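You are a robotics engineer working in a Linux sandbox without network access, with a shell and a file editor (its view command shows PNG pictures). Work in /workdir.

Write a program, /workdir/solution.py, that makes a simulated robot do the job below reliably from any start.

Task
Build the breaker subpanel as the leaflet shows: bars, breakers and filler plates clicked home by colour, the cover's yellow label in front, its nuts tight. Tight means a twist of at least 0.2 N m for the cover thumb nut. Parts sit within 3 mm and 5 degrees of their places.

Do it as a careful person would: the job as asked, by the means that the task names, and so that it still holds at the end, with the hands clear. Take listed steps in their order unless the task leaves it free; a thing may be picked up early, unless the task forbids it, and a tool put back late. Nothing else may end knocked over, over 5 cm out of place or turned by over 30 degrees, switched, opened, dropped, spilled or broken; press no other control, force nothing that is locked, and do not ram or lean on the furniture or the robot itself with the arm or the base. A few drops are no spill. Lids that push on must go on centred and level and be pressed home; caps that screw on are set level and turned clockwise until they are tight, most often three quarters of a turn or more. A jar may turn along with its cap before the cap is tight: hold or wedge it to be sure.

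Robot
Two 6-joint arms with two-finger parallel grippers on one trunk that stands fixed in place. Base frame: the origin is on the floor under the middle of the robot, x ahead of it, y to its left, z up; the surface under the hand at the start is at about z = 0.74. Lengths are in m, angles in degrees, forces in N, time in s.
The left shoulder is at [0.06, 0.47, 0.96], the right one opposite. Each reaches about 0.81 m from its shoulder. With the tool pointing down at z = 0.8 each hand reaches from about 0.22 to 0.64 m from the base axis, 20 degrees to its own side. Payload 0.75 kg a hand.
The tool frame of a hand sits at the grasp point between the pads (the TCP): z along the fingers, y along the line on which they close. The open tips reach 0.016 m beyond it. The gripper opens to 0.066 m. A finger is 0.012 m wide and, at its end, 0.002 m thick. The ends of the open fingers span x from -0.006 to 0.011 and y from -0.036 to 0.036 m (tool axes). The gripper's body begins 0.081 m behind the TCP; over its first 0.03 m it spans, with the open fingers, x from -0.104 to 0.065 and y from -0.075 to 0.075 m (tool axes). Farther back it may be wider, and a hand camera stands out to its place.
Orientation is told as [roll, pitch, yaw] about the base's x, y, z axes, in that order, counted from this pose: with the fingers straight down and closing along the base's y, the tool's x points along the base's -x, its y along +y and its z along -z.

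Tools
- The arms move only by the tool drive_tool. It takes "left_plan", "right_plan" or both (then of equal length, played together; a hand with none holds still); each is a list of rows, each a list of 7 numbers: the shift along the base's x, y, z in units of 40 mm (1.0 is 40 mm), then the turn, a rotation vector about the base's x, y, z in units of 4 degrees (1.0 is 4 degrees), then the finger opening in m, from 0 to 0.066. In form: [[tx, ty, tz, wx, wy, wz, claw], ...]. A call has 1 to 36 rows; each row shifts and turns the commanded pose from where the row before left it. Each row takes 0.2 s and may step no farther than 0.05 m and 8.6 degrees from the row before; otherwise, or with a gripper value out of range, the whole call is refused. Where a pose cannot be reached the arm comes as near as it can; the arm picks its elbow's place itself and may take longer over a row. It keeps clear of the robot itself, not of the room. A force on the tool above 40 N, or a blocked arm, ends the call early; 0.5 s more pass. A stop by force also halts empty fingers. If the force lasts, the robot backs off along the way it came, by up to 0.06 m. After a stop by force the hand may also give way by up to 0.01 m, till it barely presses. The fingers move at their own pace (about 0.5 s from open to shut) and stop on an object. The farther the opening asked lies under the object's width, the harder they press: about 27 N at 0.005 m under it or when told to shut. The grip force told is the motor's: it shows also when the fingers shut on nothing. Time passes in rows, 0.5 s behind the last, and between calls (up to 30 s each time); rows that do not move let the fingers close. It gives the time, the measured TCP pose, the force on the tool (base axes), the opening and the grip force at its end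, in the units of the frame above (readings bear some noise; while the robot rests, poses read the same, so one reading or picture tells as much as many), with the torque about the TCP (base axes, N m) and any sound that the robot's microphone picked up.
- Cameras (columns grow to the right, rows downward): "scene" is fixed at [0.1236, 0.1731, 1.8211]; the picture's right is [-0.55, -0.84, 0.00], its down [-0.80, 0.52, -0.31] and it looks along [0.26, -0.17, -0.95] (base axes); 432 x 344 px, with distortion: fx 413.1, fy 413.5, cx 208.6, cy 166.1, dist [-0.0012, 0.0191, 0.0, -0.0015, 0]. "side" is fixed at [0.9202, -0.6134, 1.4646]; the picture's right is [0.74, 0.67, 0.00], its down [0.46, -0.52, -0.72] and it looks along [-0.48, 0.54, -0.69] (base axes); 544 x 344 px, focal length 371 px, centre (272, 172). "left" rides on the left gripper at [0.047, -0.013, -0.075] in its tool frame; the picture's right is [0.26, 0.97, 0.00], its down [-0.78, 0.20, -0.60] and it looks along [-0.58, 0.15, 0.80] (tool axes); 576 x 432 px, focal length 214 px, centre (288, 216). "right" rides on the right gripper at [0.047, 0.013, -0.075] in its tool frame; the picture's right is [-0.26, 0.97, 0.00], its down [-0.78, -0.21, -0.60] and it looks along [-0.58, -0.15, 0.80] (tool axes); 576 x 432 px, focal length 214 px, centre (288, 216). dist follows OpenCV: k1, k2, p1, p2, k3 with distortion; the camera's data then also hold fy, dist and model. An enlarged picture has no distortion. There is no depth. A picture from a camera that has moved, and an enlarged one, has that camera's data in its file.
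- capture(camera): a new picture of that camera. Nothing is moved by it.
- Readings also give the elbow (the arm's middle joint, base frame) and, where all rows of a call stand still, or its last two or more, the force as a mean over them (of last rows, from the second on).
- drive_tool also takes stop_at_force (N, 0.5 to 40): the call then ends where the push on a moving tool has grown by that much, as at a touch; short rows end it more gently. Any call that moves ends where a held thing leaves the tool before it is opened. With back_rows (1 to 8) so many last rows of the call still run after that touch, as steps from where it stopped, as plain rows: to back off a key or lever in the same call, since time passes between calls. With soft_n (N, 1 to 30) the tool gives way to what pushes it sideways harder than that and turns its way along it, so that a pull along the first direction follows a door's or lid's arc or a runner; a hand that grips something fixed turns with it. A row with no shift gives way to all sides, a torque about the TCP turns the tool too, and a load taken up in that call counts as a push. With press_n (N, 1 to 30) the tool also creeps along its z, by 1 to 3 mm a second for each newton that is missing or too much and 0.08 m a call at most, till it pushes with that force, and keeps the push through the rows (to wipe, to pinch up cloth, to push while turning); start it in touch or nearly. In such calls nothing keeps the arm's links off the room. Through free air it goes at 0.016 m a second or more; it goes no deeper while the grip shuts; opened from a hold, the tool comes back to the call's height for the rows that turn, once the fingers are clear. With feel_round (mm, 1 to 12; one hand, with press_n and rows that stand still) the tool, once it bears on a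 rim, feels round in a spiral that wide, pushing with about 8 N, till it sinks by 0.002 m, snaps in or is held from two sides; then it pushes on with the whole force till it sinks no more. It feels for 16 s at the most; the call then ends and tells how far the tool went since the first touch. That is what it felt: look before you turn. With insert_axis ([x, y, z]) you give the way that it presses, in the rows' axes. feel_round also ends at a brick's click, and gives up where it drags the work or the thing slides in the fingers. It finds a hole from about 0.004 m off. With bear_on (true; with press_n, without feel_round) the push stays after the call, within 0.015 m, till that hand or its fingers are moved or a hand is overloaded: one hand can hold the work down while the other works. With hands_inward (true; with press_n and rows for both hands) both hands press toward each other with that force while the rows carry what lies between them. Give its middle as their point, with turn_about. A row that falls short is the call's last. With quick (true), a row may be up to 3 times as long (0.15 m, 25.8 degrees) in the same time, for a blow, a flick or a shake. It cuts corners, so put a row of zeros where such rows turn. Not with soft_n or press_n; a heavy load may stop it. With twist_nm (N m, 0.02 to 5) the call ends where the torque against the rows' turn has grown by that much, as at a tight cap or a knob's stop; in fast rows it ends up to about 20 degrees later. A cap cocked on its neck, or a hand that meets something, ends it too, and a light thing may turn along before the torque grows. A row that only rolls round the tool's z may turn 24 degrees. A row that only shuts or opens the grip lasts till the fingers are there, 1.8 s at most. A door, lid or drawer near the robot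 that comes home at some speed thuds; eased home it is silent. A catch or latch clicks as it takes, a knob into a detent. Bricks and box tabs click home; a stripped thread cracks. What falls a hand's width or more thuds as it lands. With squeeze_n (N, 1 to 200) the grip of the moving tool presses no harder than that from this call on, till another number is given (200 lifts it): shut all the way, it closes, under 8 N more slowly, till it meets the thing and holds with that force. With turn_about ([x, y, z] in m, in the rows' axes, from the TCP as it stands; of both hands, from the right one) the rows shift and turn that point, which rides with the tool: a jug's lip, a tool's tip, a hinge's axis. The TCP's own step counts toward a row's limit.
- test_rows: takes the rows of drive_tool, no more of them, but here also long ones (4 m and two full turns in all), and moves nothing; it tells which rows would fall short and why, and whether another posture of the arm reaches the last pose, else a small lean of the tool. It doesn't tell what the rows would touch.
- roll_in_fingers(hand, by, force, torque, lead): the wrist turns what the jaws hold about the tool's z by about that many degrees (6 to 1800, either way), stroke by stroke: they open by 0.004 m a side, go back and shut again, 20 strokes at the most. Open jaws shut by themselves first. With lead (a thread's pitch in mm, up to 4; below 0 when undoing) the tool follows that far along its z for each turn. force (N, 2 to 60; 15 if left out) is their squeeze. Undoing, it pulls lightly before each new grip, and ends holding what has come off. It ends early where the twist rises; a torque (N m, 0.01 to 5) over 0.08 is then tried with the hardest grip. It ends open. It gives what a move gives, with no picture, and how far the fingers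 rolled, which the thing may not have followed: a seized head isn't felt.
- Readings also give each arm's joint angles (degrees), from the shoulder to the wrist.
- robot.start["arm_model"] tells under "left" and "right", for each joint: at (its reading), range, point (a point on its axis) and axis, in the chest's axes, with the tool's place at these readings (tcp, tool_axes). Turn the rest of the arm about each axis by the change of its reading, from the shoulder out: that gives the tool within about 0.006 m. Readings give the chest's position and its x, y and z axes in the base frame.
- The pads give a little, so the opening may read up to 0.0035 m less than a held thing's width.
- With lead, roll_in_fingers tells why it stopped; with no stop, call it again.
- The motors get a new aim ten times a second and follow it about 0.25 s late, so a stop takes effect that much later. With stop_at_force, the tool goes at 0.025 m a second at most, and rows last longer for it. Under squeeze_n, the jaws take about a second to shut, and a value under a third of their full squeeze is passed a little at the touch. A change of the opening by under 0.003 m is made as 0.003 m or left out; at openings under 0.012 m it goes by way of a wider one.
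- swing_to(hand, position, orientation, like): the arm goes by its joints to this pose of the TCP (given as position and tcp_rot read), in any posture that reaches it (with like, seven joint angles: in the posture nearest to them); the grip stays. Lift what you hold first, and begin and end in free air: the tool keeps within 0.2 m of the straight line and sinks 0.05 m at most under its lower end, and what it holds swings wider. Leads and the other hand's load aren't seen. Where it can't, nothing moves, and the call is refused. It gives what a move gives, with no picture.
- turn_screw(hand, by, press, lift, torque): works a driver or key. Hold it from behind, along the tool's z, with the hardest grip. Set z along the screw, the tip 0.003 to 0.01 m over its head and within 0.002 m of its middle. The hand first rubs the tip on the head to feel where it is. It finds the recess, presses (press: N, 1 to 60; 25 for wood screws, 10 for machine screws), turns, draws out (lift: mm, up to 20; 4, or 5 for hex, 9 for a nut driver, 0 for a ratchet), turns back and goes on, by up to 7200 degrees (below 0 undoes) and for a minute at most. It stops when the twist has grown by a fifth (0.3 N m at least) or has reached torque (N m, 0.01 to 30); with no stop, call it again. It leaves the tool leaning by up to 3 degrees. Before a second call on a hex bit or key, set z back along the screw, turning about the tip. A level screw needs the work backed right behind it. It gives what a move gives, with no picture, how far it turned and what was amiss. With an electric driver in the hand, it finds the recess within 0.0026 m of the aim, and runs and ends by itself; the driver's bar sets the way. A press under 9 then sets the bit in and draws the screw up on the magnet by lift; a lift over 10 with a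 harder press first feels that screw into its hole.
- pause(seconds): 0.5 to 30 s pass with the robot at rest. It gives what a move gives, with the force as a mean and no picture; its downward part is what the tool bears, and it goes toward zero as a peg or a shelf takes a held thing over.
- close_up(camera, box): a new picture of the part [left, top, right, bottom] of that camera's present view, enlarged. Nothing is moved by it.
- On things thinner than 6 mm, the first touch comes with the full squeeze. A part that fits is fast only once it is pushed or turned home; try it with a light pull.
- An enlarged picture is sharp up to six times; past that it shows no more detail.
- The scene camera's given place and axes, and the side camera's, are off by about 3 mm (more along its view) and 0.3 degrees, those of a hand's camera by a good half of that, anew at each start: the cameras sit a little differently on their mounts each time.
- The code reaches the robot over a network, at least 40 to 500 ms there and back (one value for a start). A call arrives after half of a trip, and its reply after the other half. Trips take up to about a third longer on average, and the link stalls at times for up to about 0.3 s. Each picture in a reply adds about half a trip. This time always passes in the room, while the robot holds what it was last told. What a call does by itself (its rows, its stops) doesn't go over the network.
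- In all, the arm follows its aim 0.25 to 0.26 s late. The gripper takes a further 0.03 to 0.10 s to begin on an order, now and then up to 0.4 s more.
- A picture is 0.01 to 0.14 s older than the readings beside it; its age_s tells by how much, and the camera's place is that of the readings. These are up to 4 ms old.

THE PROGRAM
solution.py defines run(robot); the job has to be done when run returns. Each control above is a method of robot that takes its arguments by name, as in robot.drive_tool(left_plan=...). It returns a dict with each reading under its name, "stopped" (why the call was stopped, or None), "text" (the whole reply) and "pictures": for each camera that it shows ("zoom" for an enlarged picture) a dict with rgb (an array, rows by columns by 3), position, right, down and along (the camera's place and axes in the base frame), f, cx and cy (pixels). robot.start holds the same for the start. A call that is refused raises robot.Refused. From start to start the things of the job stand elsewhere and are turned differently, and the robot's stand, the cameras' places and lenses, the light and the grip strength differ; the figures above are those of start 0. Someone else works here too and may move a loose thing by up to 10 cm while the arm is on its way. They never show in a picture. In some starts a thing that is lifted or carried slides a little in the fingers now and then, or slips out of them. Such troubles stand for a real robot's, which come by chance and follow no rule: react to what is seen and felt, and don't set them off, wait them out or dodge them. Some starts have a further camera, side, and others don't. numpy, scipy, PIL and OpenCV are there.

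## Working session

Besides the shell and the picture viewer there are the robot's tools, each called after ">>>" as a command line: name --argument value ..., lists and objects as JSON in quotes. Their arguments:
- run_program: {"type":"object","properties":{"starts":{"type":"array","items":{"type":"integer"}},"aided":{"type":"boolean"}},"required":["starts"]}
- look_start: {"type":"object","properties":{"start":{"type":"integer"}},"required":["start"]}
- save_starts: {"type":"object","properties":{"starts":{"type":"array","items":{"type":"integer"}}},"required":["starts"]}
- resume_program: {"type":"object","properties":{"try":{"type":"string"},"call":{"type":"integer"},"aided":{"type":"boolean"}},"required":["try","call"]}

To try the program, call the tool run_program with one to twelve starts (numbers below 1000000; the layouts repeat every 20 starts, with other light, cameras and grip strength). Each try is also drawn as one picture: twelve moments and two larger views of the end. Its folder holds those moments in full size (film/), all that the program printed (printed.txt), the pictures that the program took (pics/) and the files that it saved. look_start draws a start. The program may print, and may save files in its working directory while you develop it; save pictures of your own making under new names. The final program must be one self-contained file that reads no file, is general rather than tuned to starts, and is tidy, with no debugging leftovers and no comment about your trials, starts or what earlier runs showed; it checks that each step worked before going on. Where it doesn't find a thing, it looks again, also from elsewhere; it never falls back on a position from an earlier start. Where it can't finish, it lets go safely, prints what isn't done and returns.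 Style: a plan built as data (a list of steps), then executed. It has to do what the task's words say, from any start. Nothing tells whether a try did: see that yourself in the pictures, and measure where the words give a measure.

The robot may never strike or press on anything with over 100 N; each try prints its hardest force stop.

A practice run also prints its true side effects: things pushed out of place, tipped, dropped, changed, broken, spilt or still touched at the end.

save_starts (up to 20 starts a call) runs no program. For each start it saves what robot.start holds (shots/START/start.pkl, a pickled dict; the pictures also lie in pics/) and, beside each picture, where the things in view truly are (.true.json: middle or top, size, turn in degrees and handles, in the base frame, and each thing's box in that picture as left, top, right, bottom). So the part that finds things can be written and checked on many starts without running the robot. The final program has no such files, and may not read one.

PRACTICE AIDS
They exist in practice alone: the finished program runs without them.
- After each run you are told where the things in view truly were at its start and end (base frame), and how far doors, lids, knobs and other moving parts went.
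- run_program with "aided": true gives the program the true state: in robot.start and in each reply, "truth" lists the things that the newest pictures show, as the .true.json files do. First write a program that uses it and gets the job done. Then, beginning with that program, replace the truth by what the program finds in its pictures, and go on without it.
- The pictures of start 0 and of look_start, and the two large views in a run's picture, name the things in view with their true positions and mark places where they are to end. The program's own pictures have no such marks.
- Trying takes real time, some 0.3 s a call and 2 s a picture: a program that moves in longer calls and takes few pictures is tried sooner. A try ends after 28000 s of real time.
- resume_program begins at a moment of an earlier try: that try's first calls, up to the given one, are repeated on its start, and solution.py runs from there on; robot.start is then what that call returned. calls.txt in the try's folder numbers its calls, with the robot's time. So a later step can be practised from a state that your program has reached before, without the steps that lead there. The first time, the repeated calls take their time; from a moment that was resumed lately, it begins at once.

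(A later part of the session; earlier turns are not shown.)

```bash
cd /workdir && cat src/e_models.py src/f_survey.py
```

```text
# ---------------------------------------------------------------- the kit (mm; the origin is on the board, under the box's middle)

WOOD, BOARD, PINE = (175, 150, 100), (105, 95, 70), (160, 120, 70)
STEEL, SILVER, BRASS, COPPER = (145, 160, 180), (200, 200, 200), (175, 145, 60), (185, 105, 55)
BLACK, SLATE = (50, 50, 54), (62, 64, 70)
COLOURS = {"white": (205, 215, 220), "green": (55, 145, 80), "red": (205, 55, 55), "blue": (60, 100, 190),
           "yellow": (225, 200, 50), "orange": (215, 105, 35), "steel": STEEL, "silver": (190, 205, 225)}
BOTH = (-1, 1)
PITCH, ROW, PAN, RIM, SHEET = 26.22, 43.0, 11.0, 53.0, 2.0
HOLDER, HOLDER_FLOOR, STUD, STUD_TOP, RIB = 121.0, 25.0, (89.0, 134.0), 69.4, 125.0


def roofed(xs, ys, zs, rise, inset, colour):
    (x0, x1), (y0, y1) = sorted(xs), sorted(ys)
    rings = [[(x0 + i, y0 + i, z), (x1 - i, y0 + i, z), (x1 - i, y1 - i, z), (x0 + i, y1 - i, z)]
             for i, z in ((0, zs[1]), (inset, zs[1] + rise))]
    return [block(xs, ys, zs, colour), Solid(*rings, colour, trusted=False)]


def box_model():
    solids = [block((-102, 102), (-147, 147), (0, 4), (70, 82, 95), trusted=False),
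              block((-91, 91), (-96.5, 96.5), (4, PAN), SLATE),
              *roofed((-5.3, 5.3), (-96.5, 96.5), (PAN, 19), 3, 3.5, SLATE)]
    for s in BOTH:
        tint, y = COLOURS["white" if s > 0 else "green"], s * HOLDER
        solids += [block((s * 105, s * 102), (-150, 150), (0, RIM), STEEL),
                   block((-105, 105), (s * 150, s * 147), (0, RIM), STEEL),
                   block(around(s * ROW, 14), (-88, 88), (PAN, PAN + 0.3), COPPER),
                   block((-62, 62), around(y, 21.8), (4, HOLDER_FLOOR), tint),
                   *roofed((s * 80.9, s * 91), (-96.5, 96.5), (PAN, 16.8), 2.5, 3.5, SLATE)]
        solids += [block(around(s * ROW, 28), around(k * PITCH, 2), (PAN, 20), (130, 70, 40)) for k in range(-3, 4)]
        for t in BOTH:
            solids += [block((s * 76, s * 104), (t * 121, t * 149), (RIM - 3, RIM), STEEL),
                       disc((s * STUD[0], t * STUD[1]), 2.2, (RIM, STUD_TOP), SILVER, sides=8),
                       block((-50, 50), (y + t * 6.6, y + t * 10.9), (HOLDER_FLOOR, 28.3), tint),
                       block((t * 55.6, t * 62), around(y, 21.8), (HOLDER_FLOOR, 28.3), tint)]
    return solids


def breaker_model(colour):
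    poles = (-0.5, 0.5) if colour == "yellow" else (0,)
    more = PITCH * (len(poles) - 1)
    width, digits = around(0, 24.6 + more), 100 if more else 235
    return [block((-36.8, 36.8), width, (0, 39.7), BLACK), block((-21.7, 21.7), width, (39.7, 57.6), BLACK),
            block((-3.9, 3.9), around(0, 11.9 + more), (57.6, 68.2), COLOURS[colour]),
            block((-20.15, 20.15), around(0, 21.4 + more), (57.6, 57.85), COLOURS[colour]),
            *[block(around(s * 12.5, 9), around(0, 14), (57.85, 57.9), np.add(COLOURS[colour], digits) / 2, trusted=False)
              for s in BOTH],
            block((-25.3, 25.3), around(0, 24.9 + more), (15.6, 33.9), (255, 255, 255)),
            *[disc((s * 29.55, p * PITCH), 3.5, (39.7, 40), SILVER, sides=8) for s in BOTH for p in poles]]


def bar_model(colour):
    terminals = (np.arange(8) - 3.5) * 12.58
    return [block((-55, 55), (-6, 6), (0, 16), BRASS if colour == "green" else (135, 132, 125)),
            block((-50, 50), (-6.25, 6.25), (9.5, 16.4), COLOURS[colour]),
            *[disc((x, 0), 3.3, (16.4, 18), (175, 175, 175), sides=8) for x in terminals],
            *[disc((x, 5), 2.2, (-6.1, 6.1), (25, 25, 25), axis=1, sides=8) for x in terminals]]


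def cover_model(colour):
    sheet, paint = (0, SHEET), (SHEET, SHEET + 0.1)
    solids = [block((-19.6, 19.6), (-92.6, 92.6), sheet, STEEL), block((-11, 11), (-75, 75), paint, (235, 235, 235)),
              block((-97, -75), (-65, 65), paint, COLOURS["yellow"])]
    for s in BOTH:
        solids += [block((s * 66.5, s * 105), (-92.6, 92.6), sheet, STEEL),
                   block((-105, 105), (s * 92.6, s * 150), sheet, STEEL),
                   block((-39.5, 39.5), around(s * RIB, 11.7), (SHEET, 18.6), STEEL),
                   *[disc((t * STUD[0], s * STUD[1]), 4.1, paint, BLACK, sides=8) for t in BOTH]]
    return solids


def filler_model(colour):
    tint = COLOURS[colour]
    return [block((-22.5, 22.5), (-12.2, 12.2), (0, 5), tint), block((-28, 28), (-12.5, 12.5), (5, 7), tint),
            block((-15.7, 15.7), (-5.9, 5.9), (7, 27.5), tint)]


def nut_model(colour):
    return [disc((0, 0), 12.8, (0, 14), COLOURS[colour]), disc((0, 0), 3.2, (14, 14.1), BLACK, sides=8)]


MODELS = {"bar": bar_model, "breaker": breaker_model, "main": breaker_model, "cover": cover_model,
          "nut": nut_model, "filler": filler_model}
BOARD_SPAN, BOARD_THICK, BATTEN = np.array([(-212, 122), (-470, 400)]), 12.0, 12.0
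BOX = box_model()
BENCH = [block(*BOARD_SPAN, (-BOARD_THICK, 0), BOARD, trusted=False),
         block((-260, 600), (-800, 800), (-40, -BOARD_THICK), WOOD, trusted=False),
         *[block(xs, ys, (0, BATTEN), PINE, trusted=False) for xs, ys in (
             ((-22, -12), (-447, -219)), ((47, 57), (-447, -219)), ((-97, -67), (-406, -396)), ((-97, -67), (-268, -258)),
             ((-120, -105), (-40, 40)), ((105, 120), (-40, 40)), ((-40, 40), (-165, -150)), ((-40, 40), (150, 165)))]]


class Part:
    """A part of the kit and where it was last seen. `home` tells that it has been fitted."""

    def __init__(self, kind, colour, T):
        self.kind, self.colour, self.T, self.home = kind, colour, T, False

    def __str__(self):
        return f"{self.colour} {self.kind}"

    @property
    def solids(self):
        return model(self.kind, self.colour)

    @property
    def corners(self):
        return np.vstack([solid.corners for solid in self.solids])

    @property
    def middle(self):
        return apply(self.T, (self.corners.min(0) + self.corners.max(0)) / 2)

    @property
    def upright(self):
        return self.T[2, 2] > 0.9


def solids_of(parts):
    return [pair for part in parts for pair in placed(part.solids, part.T)]


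@cache
def model(kind, colour):
    return MODELS[kind](colour)


def rests(kind, colour):
    """The ways in which a part can lie on the board, each with the turn after which it looks the same again."""
    if kind == "cover":
        return [(pose(Z * BATTEN * MM), 360)]
    if kind == "nut":
        return [(np.eye(4), 10)]
    if kind == "filler":
        return [(np.eye(4), 180)]
    return [(np.eye(4), 180), (pose(Z * model(kind, colour)[0].corners[:, 1].max(), turn(X, 90)), 360)]


def ground(place):
    """The height of what carries a loose part here: the board, or the table beside it."""
    on_board = ((place[:2] > BOARD_SPAN[:, 0] * MM) & (place[:2] < BOARD_SPAN[:, 1] * MM)).all()
    return 0.0 if on_board else -BOARD_THICK * MM


TIP = np.array([3.0, 0.0, 15.5]) * MM


def finger_model(width):
    sections = [(15.5, -2.5, 8.5, 0, 2.5), (-35, -16, 21, 2.5, 20), (-57, -21, 33, 3, 23), (-81, -15, 30, 3, 24)]
    rings = [[[(x, s * (width / 2 + y), z) for x, y in ((x0, y0), (x1, y0), (x1, y1), (x0, y1))]
              for z, x0, x1, y0, y1 in sections] for s in BOTH]
    return [Solid(a, b, BLACK, trusted=False) for finger in rings for a, b in zip(finger, finger[1:])]


# ---------------------------------------------------------------- finding things with the fixed camera

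def top_view(views, xs, ys, z):
    """What the views show on a level, as an array over these x and y."""
    points = np.stack(np.broadcast_arrays(xs[:, None], ys[None], z), -1)
    image, best = np.full(points.shape, 100, np.float32), np.zeros(points.shape[:2])
    for view in views:
        pixels = view.project(points)
        margin = np.minimum(pixels, view.size - pixels).min(-1)
        better = margin > best
        image[better], best[better] = view.colours(pixels)[better], margin[better]
    return image


def features(colours):
    """Two channels of hue, in which board, table and shadows are nearly alike, and one of brightness."""
    r, g, b = np.moveaxis(np.log(np.asarray(colours, np.float32) + 15), -1, 0)
    return np.stack([r - g, b - (r + g) / 2, 0.5 * np.maximum(np.maximum(r, g), b)], -1)


def correlation(image, template, mask):
    """Normalised correlation, with a mask for each channel. Flat stretches of the image score low."""
    def sums(values, kernel):
        return cv2.matchTemplate(np.ascontiguousarray(values), np.ascontiguousarray(kernel), cv2.TM_CCORR)
    area = mask.sum((0, 1))
    template = template - (template * mask).sum((0, 1)) / area
    own_spread = (template ** 2 * mask).sum()
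    spread = sums(image ** 2, mask) - sum(sums(image[..., c], mask[..., c]) ** 2 / area[c] for c in range(3))
    return sums(image, template * mask) / np.sqrt(own_spread * (np.maximum(spread, 0) + 0.1 * own_spread))


def masks(body, ring):
    """Hue counts on a body and round it, brightness on the body alone."""
    body = body.astype(np.float32)
    wider = cv2.dilate(body, np.ones((2 * ring + 1,) * 2))
    return np.dstack([wider, wider, body])


def likenesses(views, solids, rest, period, span, grain, count, level=None):
    """The poses, with a score for each, at which the views look most like this body seen from above."""
    corners = apply(rest, np.vstack([solid.corners for solid in solids]))
    middle = (corners.min(0) + corners.max(0)) / 2 * [1, 1, 0]
    half = int(np.linalg.norm((corners - middle)[:, :2], axis=1).max() / grain) + 4
    steps = np.arange(-half, half + 1) * grain
    grid = np.stack(np.broadcast_arrays(steps[:, None], steps[None], -10.0), -1)
    depth, colour, _ = cast(middle + 10 * Z, grid.reshape(-1, 3), placed(solids, rest))
    height = 10 - 10 * depth
    colour[~np.isfinite(depth)] = BOARD
    if level is None:
        level = np.median(height[colour.max(1) > 140])
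    layers = [cv2.GaussianBlur(features(colour).reshape(grid.shape), (0, 0), 0.8),
              masks((height > level - 0.02).reshape(grid.shape[:2]), 2)]
    xs, ys = [np.arange(low - half * grain, high + half * grain, grain) for low, high in span]
    image = cv2.GaussianBlur(features(top_view(views, xs, ys, level)), (0, 0), 0.6)
    yaws = np.arange(0, period, 10 if half * grain < 0.06 else 6)
    scores = [correlation(image, *[cv2.warpAffine(layer, cv2.getRotationMatrix2D((half, half), float(yaw), 1),
                                                  grid.shape[:2]) for layer in layers]) for yaw in yaws]
    best, which = np.max(scores, 0), np.argmax(scores, 0)
    peaks = np.argwhere(best == cv2.dilate(best, np.ones((9, 9))))
    return [(best[i, j], pose((xs[i + half], ys[j + half], 0), turn(Z, yaws[which[i, j]])) @ shifted(rest, -middle))
            for i, j in sorted(peaks, key=lambda peak: -best[tuple(peak)])[:count]]


def resemblance(view, part, others):
    """How well the picture agrees with the part at its pose (up to 1), leaving out what others hide."""
    pixels = np.clip(view.project(apply(part.T, part.corners)), 0, view.size)
    low, high = pixels.min(0), pixels.max(0)
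    step = max((high - low).max(), 10) / 50
    grid = np.stack(np.meshgrid(*[np.arange(a - 5 * step, b + 5 * step, step) for a, b in zip(low, high)]), -1)
    depth, colour = expected_colours(view, grid.reshape(-1, 2), placed(part.solids, part.T))
    behind, backdrop = expected_colours(view, grid.reshape(-1, 2), others)
    body = depth < behind
    colour[~body] = backdrop[~body]
    mask = masks(body.reshape(grid.shape[:2]), 4) * view.shows(grid)[..., None]
    if mask[..., 2].sum() < 20:
        return 0.0
    expected, seen = [cv2.GaussianBlur(features(c).reshape(mask.shape), (0, 0), 0.8) for c in (colour, view.colours(grid))]
    return float(correlation(seen, expected, mask)[0, 0])


def framing(view, points):
    """The box for a close-up that holds these points."""
    pixels = view.project(points)
    low, high = pixels.min(0), pixels.max(0)
    half = np.clip(((high - low) / view.size).max(), 1 / 6, 1) * view.size / 2
    middle = np.clip((low + high) / 2, half, view.size - half)
    return [int(v) for v in (*(middle - half), *(middle + half))]


def region(middle, half):
    return np.asarray(middle) + np.array([(i, j, k) for i in BOTH for j in BOTH for k in BOTH]) * half


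class Overview:
    """The fixed camera, with its place told by the box: `base` takes the robot's base frame to the box's."""

    def __init__(self, robot, camera):
        self.robot, self.camera = robot, camera
        self.correction = self.base = pose(-Z * (TABLE + BOARD_THICK * MM))

    def whole(self):
        return View(self.robot.capture(camera=self.camera)["pictures"][self.camera], self.correction)

    def close_up(self, points):
        box = framing(View(self.robot.start["pictures"][self.camera], self.correction), points)
        return View(self.robot.close_up(camera=self.camera, box=box)["pictures"]["zoom"], self.correction)

    def find_box(self):
        for _, T in likenesses([self.whole()], BOX, np.eye(4), 360, [(0.25, 0.8), (-0.4, 0.4)], 5 * MM, 3, 0.025):
            view = self.close_up(apply(T, region((0, 0, 0.03), (0.13, 0.17, 0.03))))
            found = fit([view], BOX, T, freedom([8, 8, 3], [0.3, 0.3, 2.5]), placed(BENCH, T))
            found = fit([view], BOX, found.T, freedom(3, 0.3), placed(BENCH, T))
            if found.share > 0.5:
                self.correction = inv(found.T) @ self.correction
                self.base = inv(pose(found.T[:3, 3], turn(Z, heading(found.T[:3, 0])))) @ self.base
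                return True
        return False

    def follow(self, landmarks):
        """Makes up for the board having slid on the table."""
        view = self.close_up(region((0, 0, 0.03), (0.13, 0.17, 0.03)))
        found = fit([view], landmarks, np.eye(4), freedom([4, 4, 0], [0, 0, 0.7]), placed(BENCH, np.eye(4)))
        note("follow %.2f" % found.share, found.T[:3, 3] / MM, np.degrees(rotvec(found.T)))  #dev
        if found.share > 0.5:
            self.correction = inv(found.T) @ self.correction

    def tiles(self):
        return [self.close_up(region((x, y, 0.03), (0.11, 0.13, 0.03)))
                for y in np.linspace(-0.46, 0.38, 5) for x in (-0.16, 0.05)]


TABLE = 0.74
SEARCHED = [(-0.235, 0.17), (-0.59, 0.51)]


def tint_of(views, part, others):
    """How much the coloured faces of a breaker look like each colour, as far as they can be seen."""
    points = apply(part.T, np.vstack([region((0, 0, 0.063), (0.002, 0.004, 0.003)),
                                      region((0, 0, 0.0577), (0.016, 0.009, 0))]))
    seen = []
    for view in views:
        pixels = view.project(points)
        _, colour, _ = cast(view.eye, view.rays(pixels), placed(part.solids, part.T) + others)
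        shown = view.shows(pixels, 2) & (colour == COLOURS[part.colour]).all(1)
        seen += list(view.colours(pixels)[shown])
    hue = np.log(np.reshape(seen, (-1, 3)) + 15)
    hue = (hue - hue.mean(1, keepdims=True)).sum(0) / (len(seen) + 2)
    return {name: hue @ unit(np.log(tint) - np.log(tint).mean()) for name, tint in COLOURS.items()}


def over_box(place):
    return (np.abs(place[:2]) < (0.11, 0.155)).all()


def overlapping(a, b):
    return any((solid.planes[:, :3] @ apply(inv(p.T), q.middle) - solid.planes[:, 3] < 4 * MM).all()
               for p, q in ((a, b), (b, a)) for solid in p.solids) or np.linalg.norm(a.middle - b.middle) < 0.015


def nearest(views, part):
    """The views that show a part best."""
    views = sorted(views, key=lambda view: np.linalg.norm(view.project(part.middle) - view.size / 2))
    return views[:4 if part.kind == "cover" else 1]


def merit(views, part, scenery):
    """Fits a part that lies flat to the views, and tells how well they bear it out."""
    found = fit(nearest(views, part), part.solids, part.T, freedom([3, 3, 0], [0, 0, 4]), scenery, part.middle, 4, 400)
    part.T = found.T
    return resemblance(nearest(views, part)[0], part, scenery) + found.share / 2


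def still_there(views, part, parts):
    scenery = placed(BOX + BENCH, np.eye(4)) + solids_of(other for other in parts if other is not part)
    return merit(views, part, scenery) > 0.95


def survey(views, wanted, known):
    """Finds the wanted parts, a list of (kind, colour), among the known ones. Gives those that it has found."""
    scenery = placed(BOX + BENCH, np.eye(4)) + solids_of(known)
    sightings = []
    for kind, colour in sorted(set(wanted)):
        count = 3 + [*wanted, *[(part.kind, part.colour) for part in known]].count((kind, colour))
        for rest, period in rests(kind, colour):
            grain = (4 if kind == "cover" else 2) * MM
            for score, T in likenesses(views, model(kind, colour), rest, period, SEARCHED, grain, count):
                part = Part(kind, colour, T)
                if score < 0.4 or over_box(part.middle) or any(overlapping(part, other) for other in known):
                    continue
                part.T = shifted(T, Z * ground(part.middle))
                sightings.append((merit(views, part, scenery), part))
    parts = []
    for score, part in sorted(sightings, key=lambda sighting: -sighting[0]):
        room = sum(kind == part.kind for kind, _ in wanted) > sum(other.kind == part.kind for other in parts)
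        if score > 0.85 and room and not any(overlapping(part, other) for other in parts):
            parts.append(part)
    breakers, colours = [part for part in parts if part.kind == "breaker"], [c for k, c in wanted if k == "breaker"]
    if breakers:
        tints = [tint_of(views, part, scenery + solids_of(p for p in parts if p is not part)) for part in breakers]
        for i, j in zip(*linear_sum_assignment([[-tint[colour] for colour in colours] for tint in tints])):
            breakers[i].colour = colours[j]
    return parts
```

```bash
cd /workdir && cat src/g_hand.py src/h_plan.py
```

```text
# ---------------------------------------------------------------- one hand: moves and looks in the box's frame

WIDEST = 66.0
PLAY = np.radians([0.11, 0.81, 0.37, 0.15, 0.19, 0.18])
STIFFNESS, ARM_WEIGHT = np.array([72.0, 280, 410, 25, 140, 20]), 11.8
DOUBT = np.concatenate([np.array([8, 8, 5]) * MM, np.radians([1.2, 0.4, 0.6, 2.5, 2, 2.5]),
                        np.array([1.2, 1.2, 2.5]) * MM, np.radians([0.2] * 3)])
LEFT_OVER = np.concatenate([np.full(3, 0.7 * MM), np.radians([0.15] * 3)])


def moved_to(point, origin):
    """Takes a twist about the origin to the same twist about the point."""
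    M = np.eye(6)
    M[:3, 3:] = np.cross(np.eye(3), point - origin).T
    return M


def both(R):
    return np.kron(np.eye(2), R[:3, :3])


def own(twist):
    return nudged(np.eye(4), twist)


def eased(path):
    """The postures of a path after its first, slowing down into the last."""
    return [*path[1:-1], *[path[-2] + (path[-1] - path[-2]) * share for share in (0.6, 0.9, 1)]]


def waypoints(poses, step):
    """Poses along the straight ways through these, at most a step or 8 degrees apart."""
    path = [poses[0]]
    for start, end in zip(poses, poses[1:]):
        way = gap(start, end)
        rows = int(max(np.linalg.norm(way[:3]) / step, np.degrees(np.linalg.norm(way[3:])) / 8)) + 1
        path += [between(start, end, (i + 1) / rows) for i in range(rows)]
    return path


def drive(moves, **options):
    """Drives one hand or both through their joints' aims, a row for each (more where the step is long)."""
    plans = {hand.side + "_plan": [] for hand in moves}
    for aims in zip(*moves.values()):
        steps = []
        for hand, q in zip(moves, aims):
            last, hand.aim, hand.aimed = hand.aim, hand.command(q), q
            steps.append(gap(last, hand.aim) / np.repeat([0.04, np.radians(4)], 3))
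        parts = int(max(max(np.linalg.norm(step[:3]) / 1.22, np.linalg.norm(step[3:]) / 2.14) for step in steps)) + 1
        for hand, plan, step in zip(moves, plans.values(), steps):
            plan += [[*(step / parts).tolist(), hand.opening * MM]] * parts
    for first in range(0, len(plan), 36):
        reading = hand.robot.drive_tool(**{name: plan[first:first + 36] for name, plan in plans.items()}, **options)
        if reading.get("heard") or reading["stopped"] or "out of reach" in reading["text"]: note("   heard/stopped", reading.get("heard"), reading["stopped"], [l[:150] for l in reading['text'].splitlines() if 'reach' in l])  #dev
        for hand in moves:
            hand.reading, hand.sounds = reading, hand.sounds + str(reading.get("heard") or "")
            hand.tracked &= "out of reach" not in reading["text"]
            if reading["stopped"]:
                hand.lose_track()
        if reading["stopped"]:
            return False
    return True


class Hand:
    """An arm with what its camera has taught about it: offsets of its base, its joints and the camera's mount."""

    def __init__(self, robot, side, base):
        self.robot, self.side, self.base = robot, side, base
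        self.chain = Chain(robot.start, side)
        self.reading = robot.start
        self.lens = inv(self.told) @ View(robot.start["pictures"][side]).told
        self.error, self.covariance, self.rest = np.zeros(len(DOUBT)), np.diag(DOUBT ** 2), np.eye(4)
        self.opening, self.sounds, self.burden, self.bias = WIDEST, "", 0.0, np.zeros(6)
        self.lose_track()

    @property
    def told(self):
        axes = Rotation.from_euler("xyz", self.reading[self.side + "_tcp_rot"], degrees=True).as_matrix()
        return pose(self.reading[self.side + "_position"], axes @ DOWN)

    @property
    def width(self):
        return self.reading[self.side + "_gripper_width"] / MM

    @property
    def root(self):
        return shifted(self.base, self.error[:3])

    @property
    def joints(self):
        return self.chain.inverse(self.told) + self.error[3:9]

    @property
    def tool(self):
        return self.forward(self.joints)

    @property
    def camera(self):
        return self.tool @ self.lens @ own(self.error[9:])

    def forward(self, q):
        return self.root @ self.chain.forward(q) @ self.rest

    def inverse(self, T):
        return self.chain.inverse(inv(self.root) @ T @ inv(self.rest))

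    def stretch(self, T):
        return self.chain.stretch(inv(self.root) @ T)

    def jacobian(self, q, point):
        return both(self.root) @ self.chain.jacobian(q, apply(inv(self.root), point))

    # ------------------------------------------------ moving

    def command(self, q):
        """The pose to command for the joints to be aimed at these angles, in spite of their offsets and their sag."""
        tool, axes, points = self.chain.links(q)
        sag = (ARM_WEIGHT * np.cross(axes, points[3] - points) + self.burden * np.cross(axes, tool[:3, 3] - points))[:, 2]
        return self.chain.forward(q - self.error[3:9] + sag / STIFFNESS + self.bias)

    def lose_track(self):
        """At the start and after a stop, the commanded pose can only be guessed from the readings."""
        self.aimed, self.lag, self.tracked = self.joints, np.zeros(6), False
        self.aim = self.command(self.aimed)

    def regain_track(self):
        """Commands the present aim outright: the rows' small steps don't add up exactly."""
        angles = Rotation.from_matrix(self.aim[:3, :3] @ DOWN).as_euler("xyz", degrees=True)
        try:
            self.reading = self.robot.swing_to(hand=self.side, position=self.aim[:3, 3].tolist(), orientation=angles.tolist(),
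                                               like=list(self.reading[self.side + "_joint angles"]))
            self.tracked = not self.reading["stopped"]
        except self.robot.Refused:
            pass

    def ahead(self, postures, free):
        """Aims for these postures, each joint's ahead of it by its friction."""
        aims, last = [], self.joints if free else self.aimed - self.lag
        for q in postures:
            self.lag = np.clip(self.lag + 20 * (q - last), -PLAY, PLAY)
            aims.append(q + self.lag)
            last = q
        return aims

    def play(self, postures, free=True, **options):
        """Goes through these postures. Moves that are `free` of touch teach what the joints fall short by."""
        done = drive({self: self.ahead(postures, free)}, **options)
        if done and free and self.tracked:
            short = self.aimed - self.joints
            if np.abs(short - self.lag).max() > 0.015: note('      short', np.degrees(short - self.lag), 'n', len(postures), 's %.3f' % self.stretch(self.tool), np.degrees(self.bias))  #dev
            moved = np.abs(self.lag) >= PLAY
            self.bias += 0.1 * np.clip(short - self.lag, -0.01, 0.01) * moved * (self.burden == 0)
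            self.lag = np.where(moved, self.lag, np.clip(short, -PLAY, PLAY))
        return done

    def swing(self, start, end, pace=1.0):
        """Postures on the way from one to another, joint by joint."""
        poses = [self.forward(q) for q in np.linspace(start, end, 9)]
        steps = np.array([gap(A, B) for A, B in zip(poses, poses[1:])])
        rows = 8 * max(np.linalg.norm(steps[:, :3], axis=1).max() / 0.04,
                       np.degrees(np.linalg.norm(steps[:, 3:], axis=1)).max() / 7.5) / pace
        return np.linspace(start, end, int(rows) + 2)

    def travel(self, T, relief, load=np.zeros((0, 3)), pace=1.0):
        """Swings to a tool pose, in an arch if need be. `load` has the corners of what is held, in the tool's frame."""
        self.regain_track()
        points = np.vstack([*gripper_points(WIDEST), load])
        path = self.swing(self.joints, self.inverse(T), pace)
        rooms = [relief.room(apply(self.forward(q), points), 2) for q in path[[0, -1]]]
        for degrees in range(0, 45, 3):
            arch = path - np.outer(np.sqrt(np.abs(np.sin(np.linspace(0, np.pi, len(path))))), np.radians([0, degrees, 0, 0, 0, 0]))
            if min(relief.room(apply(self.forward(q), points), 2) for q in arch) >= min(0.012, min(rooms) - 2 * MM):
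                break
        return self.play(eased(arch))

    def glide(self, *poses, step=0.02, free=True, **options):
        """Goes straight through these tool poses."""
        start = self.tool if free else self.forward(self.aimed - self.lag)
        return self.play(eased([self.inverse(T) for T in waypoints([start, *poses], step)]), free, **options)

    def land(self, T, slack):
        """Comes down on a tool pose, anew if the tips miss it: joints with friction can't make tiny corrections."""
        aim = T
        for allowance in (1, 1, 1.5, 2):
            if not self.glide(aim):
                return False
            miss = apply(self.tool, TIP) - apply(T, TIP)
            note("land", miss / MM)  #dev
            if np.linalg.norm(miss) < slack * allowance:
                return True
            aim = shifted(aim, -0.5 * np.clip(miss, -3 * MM, 3 * MM))
            self.glide(shifted(aim, Z * 0.02))
        return False

    def grip(self, opening, **options):
        self.opening = opening
        drive({self: [self.aimed] * 2}, **options)

    def ease(self):
        """Takes the push off whatever the tool bears on."""
        self.lag = np.zeros(6)
        drive({self: [self.joints] * 2})

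    def press(self, point, forces, sideways=np.zeros(3)):
        """Pushes down at a point with one force after another, not letting it drift, till something snaps."""
        rest, trim = self.joints, np.zeros(6)
        slopes = self.jacobian(rest, point)
        for force in forces:
            aim = rest + trim + slopes[:3].T @ (sideways - force * Z) / STIFFNESS + PLAY * [0, 1, 0, 0, 0, 0]
            free = drive({self: [(self.aimed + aim) / 2, aim]})
            drift = slopes @ (self.joints - rest)
            note("press", force, drift[:3] / MM, np.degrees(drift[3:]), "F", np.array(self.reading[self.side + "_contact_force"]), self.sounds, self.reading["stopped"] or "")  #dev
            if "snap" in self.sounds or not free:
                break
            trim -= 0.8 * np.linalg.solve(slopes, drift * [1, 1, 0, 1, 1, 1])
        return "snap" in self.sounds

    # ------------------------------------------------ looking

    def picture(self, box=None):
        if box is None:
            view = View(self.robot.capture(camera=self.side)["pictures"][self.side])
        else:
            view = View(self.robot.close_up(camera=self.side, box=box)["pictures"]["zoom"])
        self.place(view)
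        return view

    def place(self, view):
        """Gives a picture just taken its camera's best known place."""
        view.frame = self.tool @ self.lens @ own(self.error[9:]) @ inv(self.told @ self.lens) @ view.told

    def slopes(self, about):
        """How the camera's pose (a twist about a point) changes with the offsets and with the unexplained rest."""
        camera, tool = self.camera, self.tool
        return np.hstack([np.eye(6, 3), self.jacobian(self.joints, about), moved_to(about, camera[:3, 3]) @ both(camera),
                          moved_to(about, tool[:3, 3]) @ both(tool)])

    def spread(self):
        n = len(DOUBT)
        covariance = np.diag(np.concatenate([np.zeros(n), LEFT_OVER ** 2]))
        covariance[:n, :n] = self.covariance
        return covariance

    def learn(self, slopes, off, noise):
        prior = self.spread()
        gain = prior @ slopes.T @ np.linalg.inv(slopes @ prior @ slopes.T + noise)
        change, n = gain @ off, len(DOUBT)
        self.error, self.rest = self.error + change[:n], own(change[n:])
        self.covariance = (prior - gain @ slopes @ prior)[:n, :n]

    def unsettle(self, shift):
        """Allows for the board having slid and turned on the table: the base and the waist seem to have moved."""
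        ways = np.zeros((len(DOUBT), 3))
        ways[:2, :2] = np.eye(2)
        ways[:4, 2] = np.append(np.cross(Z, apply(self.root, self.chain.shoulder)), 1) / 0.4
        self.covariance = self.covariance + ways @ ways.T * (shift * MM) ** 2

    def register(self, view, solids, others):
        """Fits the box with what is fixed in it to the picture, and learns from that where the hand truly is."""
        self.rest = np.eye(4)
        self.unsettle(0.3)
        self.place(view)
        about = view.eye + view.frame[:3, 2] * 0.15
        slopes = self.slopes(about)
        free = np.linalg.cholesky(slopes @ self.spread() @ slopes.T + np.diag((2 * LEFT_OVER) ** 2))
        found = fit([view], solids, np.eye(4), free, others, about)
        note("   look share %.2f n %d" % (found.share, found.count), (apply(found.T, about) - about) / MM)  #dev
        good = found.share > 0.45 and found.count > 60
        if good:
            off = np.concatenate([apply(inv(found.T), about) - about, -rotvec(found.T)])
            self.learn(slopes, off, 0.3 * found.covariance)
            self.place(view)
        return good


# ---------------------------------------------------------------- grasps, and routes from one grasp to the next

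REACH, FULL_REACH, CARRY = 0.596, 0.603, 0.092
LEANS = (-50, -40, -25, -10, 0, 10, 20, 30, 35, 40, 45, 50, 55, 60)


@cache
def gripper_points(opening):
    """Points on the gripper in the tool's frame: on the fingers' ends, and on the rest."""
    def shell(corners, steps):
        low, high = corners.reshape(2, 4, 3)
        rings = low + np.linspace(0, 1, steps[0])[:, None, None] * (high - low)
        shares = np.linspace(0, 1, steps[1], endpoint=False)[:, None, None, None]
        return (rings + shares * (np.roll(rings, -1, 1) - rings)).reshape(-1, 3)
    fingers = np.vstack([shell(solid.corners, (11, 4) if k % 3 == 0 else (3, 4)) for k, solid in enumerate(finger_model(opening))])
    body = [block((-28, 32), (-76, 76), (-111, -81), BLACK), block((32, 66), (-28, 28), (-97, -70), BLACK),
            block((-105, -28), (-27, 27), (-150, -100), BLACK), block((-30, 45), (-35, 35), (-215, -111), BLACK)]
    ends = fingers[:, 2] > -0.02
    return fingers[ends], np.vstack([fingers[~ends], *[shell(solid.corners, (2, 7)) for solid in body]])


class Relief:
    """The height of everything on the bench, millimetre by millimetre, widened by three margins."""
    CORNER, SHAPE, MARGINS = np.array([-0.6, -0.8]), (1000, 1600), (2, 4, 8)

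    def __init__(self, parts, base):
        heights = np.full(self.SHAPE, -BOARD_THICK * MM, np.float32)
        stand = block((-300, 205), (-620, 620), (0, 835), BLACK)
        leaflet = block((190, 400), (-400, 400), (0, 260), BLACK)
        pairs = placed([*BOX, *BENCH, leaflet], np.eye(4)) + solids_of(parts) + [(stand, base)]
        for corners in sorted((apply(T, solid.corners) for solid, T in pairs), key=lambda c: c[:, 2].max()):
            cv2.fillConvexPoly(heights, cv2.convexHull(self.cells(corners)[:, ::-1].copy()), float(corners[:, 2].max()))
        self.heights = heights
        self.widened = [cv2.dilate(heights, cv2.getStructuringElement(cv2.MORPH_ELLIPSE, (2 * m + 1,) * 2)) for m in self.MARGINS]

    def cells(self, points):
        return np.rint((points[:, :2] - self.CORNER) / MM).astype(np.int32)

    def under(self, points, heights):
        return heights[tuple(np.clip(self.cells(points), 0, np.array(self.SHAPE) - 1).T)]

    def room(self, points, margin):
        return (points[:, 2] - self.under(points, self.widened[margin])).min()

    def crowding(self, T, opening):
        """The cost of having the gripper here: none with room to spare, infinite if it would touch something."""
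        ends, rest = [apply(T, points) for points in gripper_points(opening)]
        if self.room(ends, 0) < 0.5 * MM or self.room(rest, 1) < 4 * MM:
            return np.inf
        return 1.5 * (self.room(ends, 1) < 0.5 * MM) + 1.5 * (self.room(rest, 2) < 8 * MM)


class Grasp:
    """A tool pose in a part's frame: the tips lie `depth` past a point, closing along one axis and leaning about it."""

    def __init__(self, point, closing, down, lean, depth, width, cost, spare):
        axes = np.stack([np.cross(closing, down), closing, down], 1) @ turn(Y, -lean)
        self.T = pose(np.array(point) * MM, axes) @ pose(Z * depth * MM - TIP)
        self.point, self.cost = point, cost
        self.width, self.opening, self.release = width, min(width + spare, WIDEST), width + 6


@cache
def grasps(kind):
    def family(point, closing, down, depth, width, cost=0.0, leans=LEANS, spare=13):
        return [Grasp(point, closing, down, lean, depth, width, cost, spare) for lean in leans]

    def both_ways(point, closing, *rest, **more):
        return family(point, closing, *rest, **more) + family(point, -closing, *rest, **more)

    erecting = (-70, -60, -50, -45, -40, -30, 30, 40, 45, 50, 60, 70)
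    if kind == "breaker":
        across = [g for s in BOTH for angle, width in ((14, 13.4), (34, 14.3))
                  for g in family((0, 0, 66), turn(Z, angle * s) @ Y, -Z, 4, width, 5, LEANS[7:])]
        return (family((0, 0, 66), Y, -Z, 4, 12) + across + family((0, 0, 52.5), X, -Z, 4, 43.4, 1, erecting + (0, 15))
                + [g for s in BOTH for g in both_ways((13 * s, 3, 29), Z, -Y, 5, 57.6, 4, leans=(0, 25))])
    if kind == "main":
        return (family((0, 0, 66), Y, -Z, 4, 38.1) + family((0, 0, 52.5), X, -Z, 4, 43.4, 1, erecting + (0, 15))
                + [g for s in BOTH for g in both_ways((13 * s, 15, 29), Z, -Y, 5, 57.6, 4, leans=(0, 25))])
    if kind == "bar":
        return (family((0, 0, 10.5), Y, -Z, 1, 12.3) + [g for s in BOTH for g in family((30 * s, 0, 10.5), Y, -Z, 1, 12.3, 6, (0,), 8)]
                + [g for x in (-35, 0, 35) for g in both_ways((x, 0, 8), Z, -Y, 1, 16.3, 0, (-20, 0, 20), 9)])
    if kind == "nut":
        return family((0, 0, 10), Y, -Z, 4, 25.6, leans=LEANS[4:])
    if kind == "filler":
        return family((0, 0, 26), Y, -Z, 4, 11.8) + family((0, 0, 26), X, -Z, 4, 31.4, 3)
    if kind == "cover":
        return both_ways((0, 0, 1), X, -Z, 6, 39.2, spare=9)
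    return family((0, 0, 12), Y, -Z, 4, 11.7)


@cache
def symmetries(kind):
    return [pose(axes=turn(Z, angle)) for angle in range(0, 360, {"cover": 360, "rib": 180, "nut": 15}.get(kind, 180))]


def strain(hand, T, reach=REACH):
    """How awkward a tool pose is for the arm: infinite if it can't take it."""
    stretch = hand.stretch(T)
    if stretch > reach or T[2, 2] > -0.3:
        return np.inf
    q, limits = hand.inverse(T), hand.chain.limits
    spare = np.degrees(np.minimum(q - limits[:, 0], limits[:, 1] - q)).min()
    if spare < 2.3 or q[4] < 0.3:
        return np.inf
    return np.sum(np.square([max(stretch - 0.55, 0) / 0.02, max(8 - spare, 0) / 4, degrees_apart(T[:3, 2], -Z) / 29,
                             q[3] / 1.6, q[5] / 2.5]))


def lifted(part, T):
    """How far a part at this pose must rise to pass over everything."""
    return Z * max(CARRY - apply(T, part.corners)[:, 2].min(), 0.04)


class Stop:
    """A pose that a part passes on its route: on the bench, or in the air between a `giver` and the other hand."""

    def __init__(self, part, T, relief, cost=0.0, giver=None):
        self.part, self.T, self.relief, self.cost, self.giver = part, T, relief, cost, giver
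        self.rise, self.known = lifted(part, T), {}

    def suits(self, hand, grasp, putting):
        """A bar is given by one end from its side, and taken by the middle from its top."""
        if not self.giver:
            return True
        if putting:
            return hand is self.giver and grasp.T[1, 2] < -0.9 and abs(grasp.point[0]) > 0
        return hand is not self.giver and grasp.T[2, 2] < -0.97 and grasp.point[0] == 0

    def best(self, hand, grasp, putting):
        """The cost of holding the part here with this grasp, and the best of its equal poses for that."""
        key = hand, grasp, putting
            self.known[key] = np.inf, None
            for S in symmetries(self.part.kind) if self.suits(*key) else ():
                tool = self.T @ S @ grasp.T
                cost = strain(hand, tool)
                if cost < self.known[key][0] and strain(hand, shifted(tool, self.rise), FULL_REACH) < np.inf:
                    openings = grasp.width + 2, grasp.release if putting else grasp.opening
                    cost += self.cost + max(self.relief.crowding(tool, opening) for opening in openings)
                    if cost < self.known[key][0]:
                        self.known[key] = cost, self.T @ S


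# One hand takes the part at one pose and puts it at another, which is one of the equal poses of a stop.
Hop = namedtuple("Hop", "hand grasp start end stop")


def free_stops(part, relief):
    """Poses on free stretches of the board, between the arms and near the part, for setting it down on the way."""
    spots = []
    for x in (-0.19, -0.175, -0.16, -0.145, -0.12, -0.06, 0.0):
        for y in np.arange(-0.44, 0.37, 0.04):
            stops = []
            for rest, period in rests(part.kind, part.colour)[:1 if part.upright else 2]:
                corners = apply(rest, part.corners)
                low, high = corners.min(0), corners.max(0)
                foot = np.stack(np.meshgrid(*np.linspace(low, high, 9).T[:2], 0), -1).reshape(-1, 3) - (low + high) / 2
                for yaw in range(0, period, 30):
                    spot = pose((x, y, 0), turn(Z, yaw))
                    free = relief.under(apply(spot, foot), relief.widened[2]).max() < MM
                    if free and relief.under(apply(spot, foot * 0.6), relief.heights).min() > -MM:
                        T = spot @ shifted(rest, -(low + high) / 2 * [1, 1, 0])
                        stops.append(Stop(part, T, relief, 3 * np.linalg.norm(spot[:2, 3] - part.middle[:2])))
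            if stops:
                spots.append((np.array([x, y]), stops))
    chosen = []
    for centre, count in (((-0.17, 0.0), 10), (part.middle[:2], 18)):
        for place, stops in sorted(spots, key=lambda spot: np.linalg.norm(spot[0] - centre)):
            if len(chosen) < count and all(np.linalg.norm(place - other) > 0.029 for other, _ in chosen):
                chosen.append((place, stops))
    return [stop for _, stops in chosen for stop in stops]


def meetings(part, hands, relief):
    """Poses in front of the box at which a lying bar, rolled half way up, can pass from hand to hand."""
    return [Stop(part, pose((-0.17, y, 0.11), turn(Z, facing + yaw) @ turn(X, 45)), relief, 0, giver)
            for giver, facing in zip(hands, (0, 180)) for y in (-0.08, 0, 0.08) for yaw in (-25, 0, 25)
            if part.kind == "bar" and not part.upright]


def stroke(hand, nut, relief):
    """The grasp, and the run of headings (clockwise), over which this hand turns the nut best."""
    runs = []
    for grasp in grasps("nut"):
        run, last = [], None
        for yaw in np.arange(720, 0, -7.5):
            T = pose(nut.T[:3, 3], turn(Z, yaw)) @ grasp.T
            q = hand.inverse(T)
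            able = strain(hand, T) + relief.crowding(T, grasp.opening) < np.inf
            run = run + [yaw] if able and run and np.abs(q - last).max() < 0.5 else [yaw] * int(able)
            last = q
            runs.append((min(len(run) * 7.5, 240) - degrees_apart(T[:3, 2], -Z), grasp, run))
    _, grasp, run = max(runs, key=lambda way: way[0] + len(way[2]) / 1000)
    spare = max(len(run) - 33, 0) // 2
    return grasp, run[spare:len(run) - spare]


HOP_COST = 9.0


def route(start, ends, hands, most):
    """The cost of the cheapest route of at most so many hops from a stop to one of the ends, and its first hop."""
    part, relief = start.part, start.relief
    options = [(hand, grasp) for hand in hands for grasp in grasps(part.kind)]
    reached, stops, best = [(0.0, start, None)], None, (np.inf, None)
    for hops in range(1, most + 1):
        holding = []
        for hand, grasp in options:
            cost, T, first = min(((sum_ + stop.best(hand, grasp, False)[0], stop.best(hand, grasp, False)[1], first)
                                  for sum_, stop, first in reached), key=lambda way: way[0], default=(np.inf, None, None))
            if cost < np.inf:
                holding.append((cost + HOP_COST + grasp.cost, hand, grasp, T, first))
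        for (cost, hand, grasp, T, first), end in product(holding, ends):
            more, there = end.best(hand, grasp, True)
            if cost + 2 * more < best[0] and not (end.T[2, 3] > 0 and grasp.point[0]):
                best = cost + 2 * more, first or Hop(hand, grasp, T, there, end)
        if hops == most or not holding or best[0] < min(way[0] for way in holding) + HOP_COST + 8:
            break
        stops, reached = stops or free_stops(part, relief) + meetings(part, hands, relief), []
        for stop in stops:
            cost, hand, grasp, T, first = min(holding, key=lambda way: way[0] + stop.best(way[1], way[2], True)[0])
            more, there = stop.best(hand, grasp, True)
            if more < np.inf:
                reached.append((cost + more, stop, first or Hop(hand, grasp, T, there, stop)))
    return best
```

```bash
cd /workdir && cat devtools.py dev1.py dev3.py build.py show.py
```

```text
# ---- dev tools
import os,pickle,time,traceback
np.set_printoptions(precision=1,suppress=True,linewidth=220,floatmode='fixed')
cv2.setNumThreads(1)
_print=print
def note(*a):
    with open('log.txt','a') as f: _print(*a,file=f)
def print(*a): note('PRINT',*a);_print(*a)
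def startno(): return int(os.getcwd().split('start')[-1])
KEPT=[]
def keep(view,hand,parts,part):
    if view is None:
        KEPT[-1]['fits']+=[(p.kind,p.colour,p.T) for p in parts]
    else:
        KEPT.append(dict(rgb=view.rgb,f=view.f,centre=view.centre,frame=view.frame,tool=hand.tool,side=hand.side,width=hand.width,error=hand.error.copy(),parts=[(p.kind,p.colour,p.T,p.home) for p in parts],fits=[]));note('   [pic %d t %.0f]'%(len(KEPT)-1,hand.reading['clock']))
    os.makedirs('kept',exist_ok=True);pickle.dump(KEPT[-1],open('kept/%03d.pkl'%(len(KEPT)-1),'wb'))
    if len(KEPT)>1: KEPT[-2]=None
OFF={0:(0,0),6:(0,0),12:(0,0),16:(0,0),4:(0,-.05),9:(0,-.05),14:(0,-.05),17:(0,-.05),18:(0,-.05),3:(.05,0),11:(.05,0),13:(.05,0),5:(.05,-.05),1:(.1,0),19:(.1,0),2:(.05,.05),7:(.05,.05),8:(0,.1),10:(0,.05),15:(.05,.1)}
TRUTH=[]
class Spy:
    def __init__(s,r): s.r=r;s.start=r.start;s.Refused=r.Refused
    def __getattr__(s,n):
        def f(**k):
            a=getattr(s.r,n)(**k)
            if a.get('truth'): TRUTH[:]=a['truth']['things'] if isinstance(a['truth'],dict) else a['truth']
            return a
        return f
def truly(hand,part):
    if TRUTH:
        o=OFF[startno()%20];K=np.array([.49+o[0],.005+o[1],.752])
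        t=min(TRUTH,key=lambda t:np.linalg.norm(t.get('centre',9)-K-part.middle))
        if np.linalg.norm(t['centre']-K-part.middle)<.04: note('      TRUE',t['name'],(t['centre']-K)/MM,'yaw',t['yaw'],'tilt',t['tilt'],'foot %.0f'%((t['foot_top_z'][0]-.752)/MM))
def run(robot):
    s=startno();job=Job(Spy(robot))
    try:
        job.begin()
        for step in PLAN:
            if not job.do(step):
                print('Not done',step[:2])
                if step.kind=='cover': break
            pickle.dump([(p.kind,p.colour,p.T,p.home) for p in job.parts],open('parts.pkl','wb'))
    except Exception: note(traceback.format_exc())
def trueyaw(job,hand,part):
    hand.robot.capture(camera='scene');hand.robot.capture(camera=hand.side);truly(hand,part)
def tighten(self,hand,part,goal):
    s=startno();grasp,yaws=stroke(hand,part,self.relief(part));far=goal[0,3]>0
    note("stroke",yaws[0],yaws[-1],degrees_apart(grasp.T[:3,2],-Z))
    poses=[pose([*goal[:2,3],goal[2,3]+5*MM],turn(Z,yaw))@grasp.T for yaw in yaws]
    hand.opening=grasp.width+9
    hand.travel(shifted(poses[0],Z*0.028),self.relief())
    off=lambda T:(apply(hand.tool,TIP)-apply(T,TIP))/MM
    rd=lambda:('w %.1f'%hand.width,'M',hand.reading[hand.side+'_wrist_torque'],'G',hand.reading[hand.side+'_grip_force'],hand.sounds,hand.reading['clock'])
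    if s==20 and far:
        up=[shifted(T,Z*.028) for T in poses]
        for k in range(6):
            hand.glide(*up[1:],free=False);hand.glide(*up[-2::-1],free=False);note('free cycle',off(up[0]))
        hand.regain_track()
    hand.glide(poses[0])
    def roll(**k):
        r=hand.robot.roll_in_fingers(hand=hand.side,**k);hand.reading=r;note('ROLL',k,r['text'][:700].replace('\n',' | '));hand.lose_track();trueyaw(self,hand,part)
    def one(twist,turned,step=None):
        path=[shifted(T,-Z*min(turned/360*0.8,4.5)*MM) for T in poses]
        a=off(path[0]);hand.regain_track();b=off(path[0]);hand.grip(0);g=rd();q0=hand.tool
        ok=hand.glide(*path[1:],free=False,twist_nm=twist)
        i=min(range(len(path)),key=lambda i:np.linalg.norm(gap(path[i],hand.tool)[3:]))
        note('turned %.0f tw %.2f ok %d i %d/%d'%(turned,twist,ok,i,len(path)-1),a,b,off(path[i]),g[2],*rd())
        hand.grip(grasp.width+9)
        if not ok: hand.aimed=hand.joints
        hand.glide(*path[i::-1],free=False) if i else hand.glide(path[0])
        return ok,i*7.5
    turned=0
    if s==40 and not far:
        for k in range(3):
            roll(by=900,lead=0.8,torque=0.2,force=25)
        hand.opening=grasp.width+9;hand.glide(shifted(hand.tool,Z*.028));hand.travel(shifted(poses[0],Z*0.028),self.relief());hand.glide(shifted(poses[0],-Z*4.5*MM));turned=2100
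    else:
        first={0:.2,1:.2,20:.1,3:.12,40:.15}[s];stops=0
        while turned<2700 and stops<2:
            ok,by=one(first,turned);turned+=by;stops=0 if ok else stops+1
            if turned>1700 or not ok: trueyaw(self,hand,part)
    for tw in (.15,.2,.2,.25,.3,.4):
        one(tw,turned);trueyaw(self,hand,part)
    path=[shifted(T,-Z*4.5*MM) for T in poses];hand.regain_track();hand.grip(0)
    for k in range(1,13):
        T=pose([*goal[:2,3],goal[2,3]+.5*MM],turn(Z,yaws[0]-2*k))@grasp.T;hand.glide(T,free=False);note('slow',2*k,np.degrees(gap(T,hand.tool)[3:]),*rd())
    hand.grip(grasp.width+9);trueyaw(self,hand,part)
    if not far and abs(grasp.T[2,2])>.99:
        roll(by=120,lead=0.8,torque=0.3,force=25)
        hand.opening=grasp.width+9
    hand.glide(shifted(hand.tool,Z*.03))
    part.T=goal;self.sight(hand,part,freedom([.5,.5,1.5],[1,1,0]));part.home=True
Job.tighten=tighten
def lay(self,part,hop,held):
    held=self.insert(part,hop,held);self.leave(hop.hand,hop.grasp.release);part.T=hop.end;part.home=True;truly(hop.hand,part)
Job.lay=lay
def run(robot):
    s=startno();job=Job(Spy(robot))
    try:
        job.begin()
        if s in (0,1,3,20,40):
            step=PLAN[13];part=job.spare(step)[0];rel=job.relief(part)
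            hop=route(Stop(part,part.T,rel),[Stop(part,step.place,rel)],job.hands,1)[1]
            if hop is None:
                g=job.perch(part);hop=g._replace(end=step.place,stop=Stop(part,step.place,rel))
                note('forced',hop.hand.stretch(step.place@hop.grasp.T))
                hop=hop._replace(grasp=min(grasps('cover'),key=lambda g:strain(hop.hand,step.place@g.T,.602)+strain(hop.hand,part.T@g.T)))
            job.move(part,hop,step)
            job.parts=[p for p in job.parts if p.kind!='nut' or p.middle[1]>-.24];job.wanted.remove(('nut','silver'));job.wanted.remove(('nut','silver'))
            job.do(PLAN[14]);job.do(PLAN[16])
        else:
            for step in PLAN[:2]: job.do(step)
    except Exception: note(traceback.format_exc())
"""build.py [final | devfile]"""
import sys,glob
s=''.join(open(f).read() for f in sorted(glob.glob('/workdir/src/*.py')))
if sys.argv[1:]==['final']: s=''.join(l for l in s.splitlines(True) if not l.rstrip().endswith('#dev'))
else: s+=open('/workdir/devtools.py').read()+''.join(open(f).read() for f in sys.argv[1:])
compile(s,'solution.py','exec');open('/workdir/solution.py','w').write(s);print(len(s.splitlines()),'lines')
"""show.py RUNDIR cols scale idx... : kept pictures with the fitted outlines"""
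import sys,glob
exec(''.join(open(f).read() for f in sorted(glob.glob('/workdir/src/*.py'))))
import pickle
from PIL import Image
src=open('/workdir/lib2.py').read();exec(src[src.index('def draw'):src.index('OFF=')])
def load(d,i):
    p=pickle.load(open(f'{d}/kept/{int(i):03d}.pkl','rb'));F=p['frame']
    return p,View(dict(rgb=p['rgb'],f=p['f'],cx=p['centre'][0],cy=p['centre'][1],position=F[:3,3],right=F[:3,0],down=F[:3,1],along=F[:3,2]))
if __name__=='__main__':
    d=glob.glob('/workdir/runs/'+sys.argv[1])[0];ims=[];sc=float(sys.argv[3])
    for i in sys.argv[4:]:
        p,v=load(d,i);fing=placed(finger_model(p['width']),p['tool'])
        outs=[Outline(v,model(k,c),T,fing+placed(BOX+BENCH,np.eye(4)),4) for k,c,T in p['fits'][-1:]] or [Outline(v,BOX,np.eye(4),fing+[s for k,c,T,h in p['parts'] for s in placed(model(k,c),T)])]
        im=draw(v,outs,sc);cv2.putText(im,str(i),(5,20),0,.7,(255,255,0),2);ims.append(im)
    Image.fromarray(tile(ims,int(sys.argv[2]))).save('/workdir/v/m.png')
```

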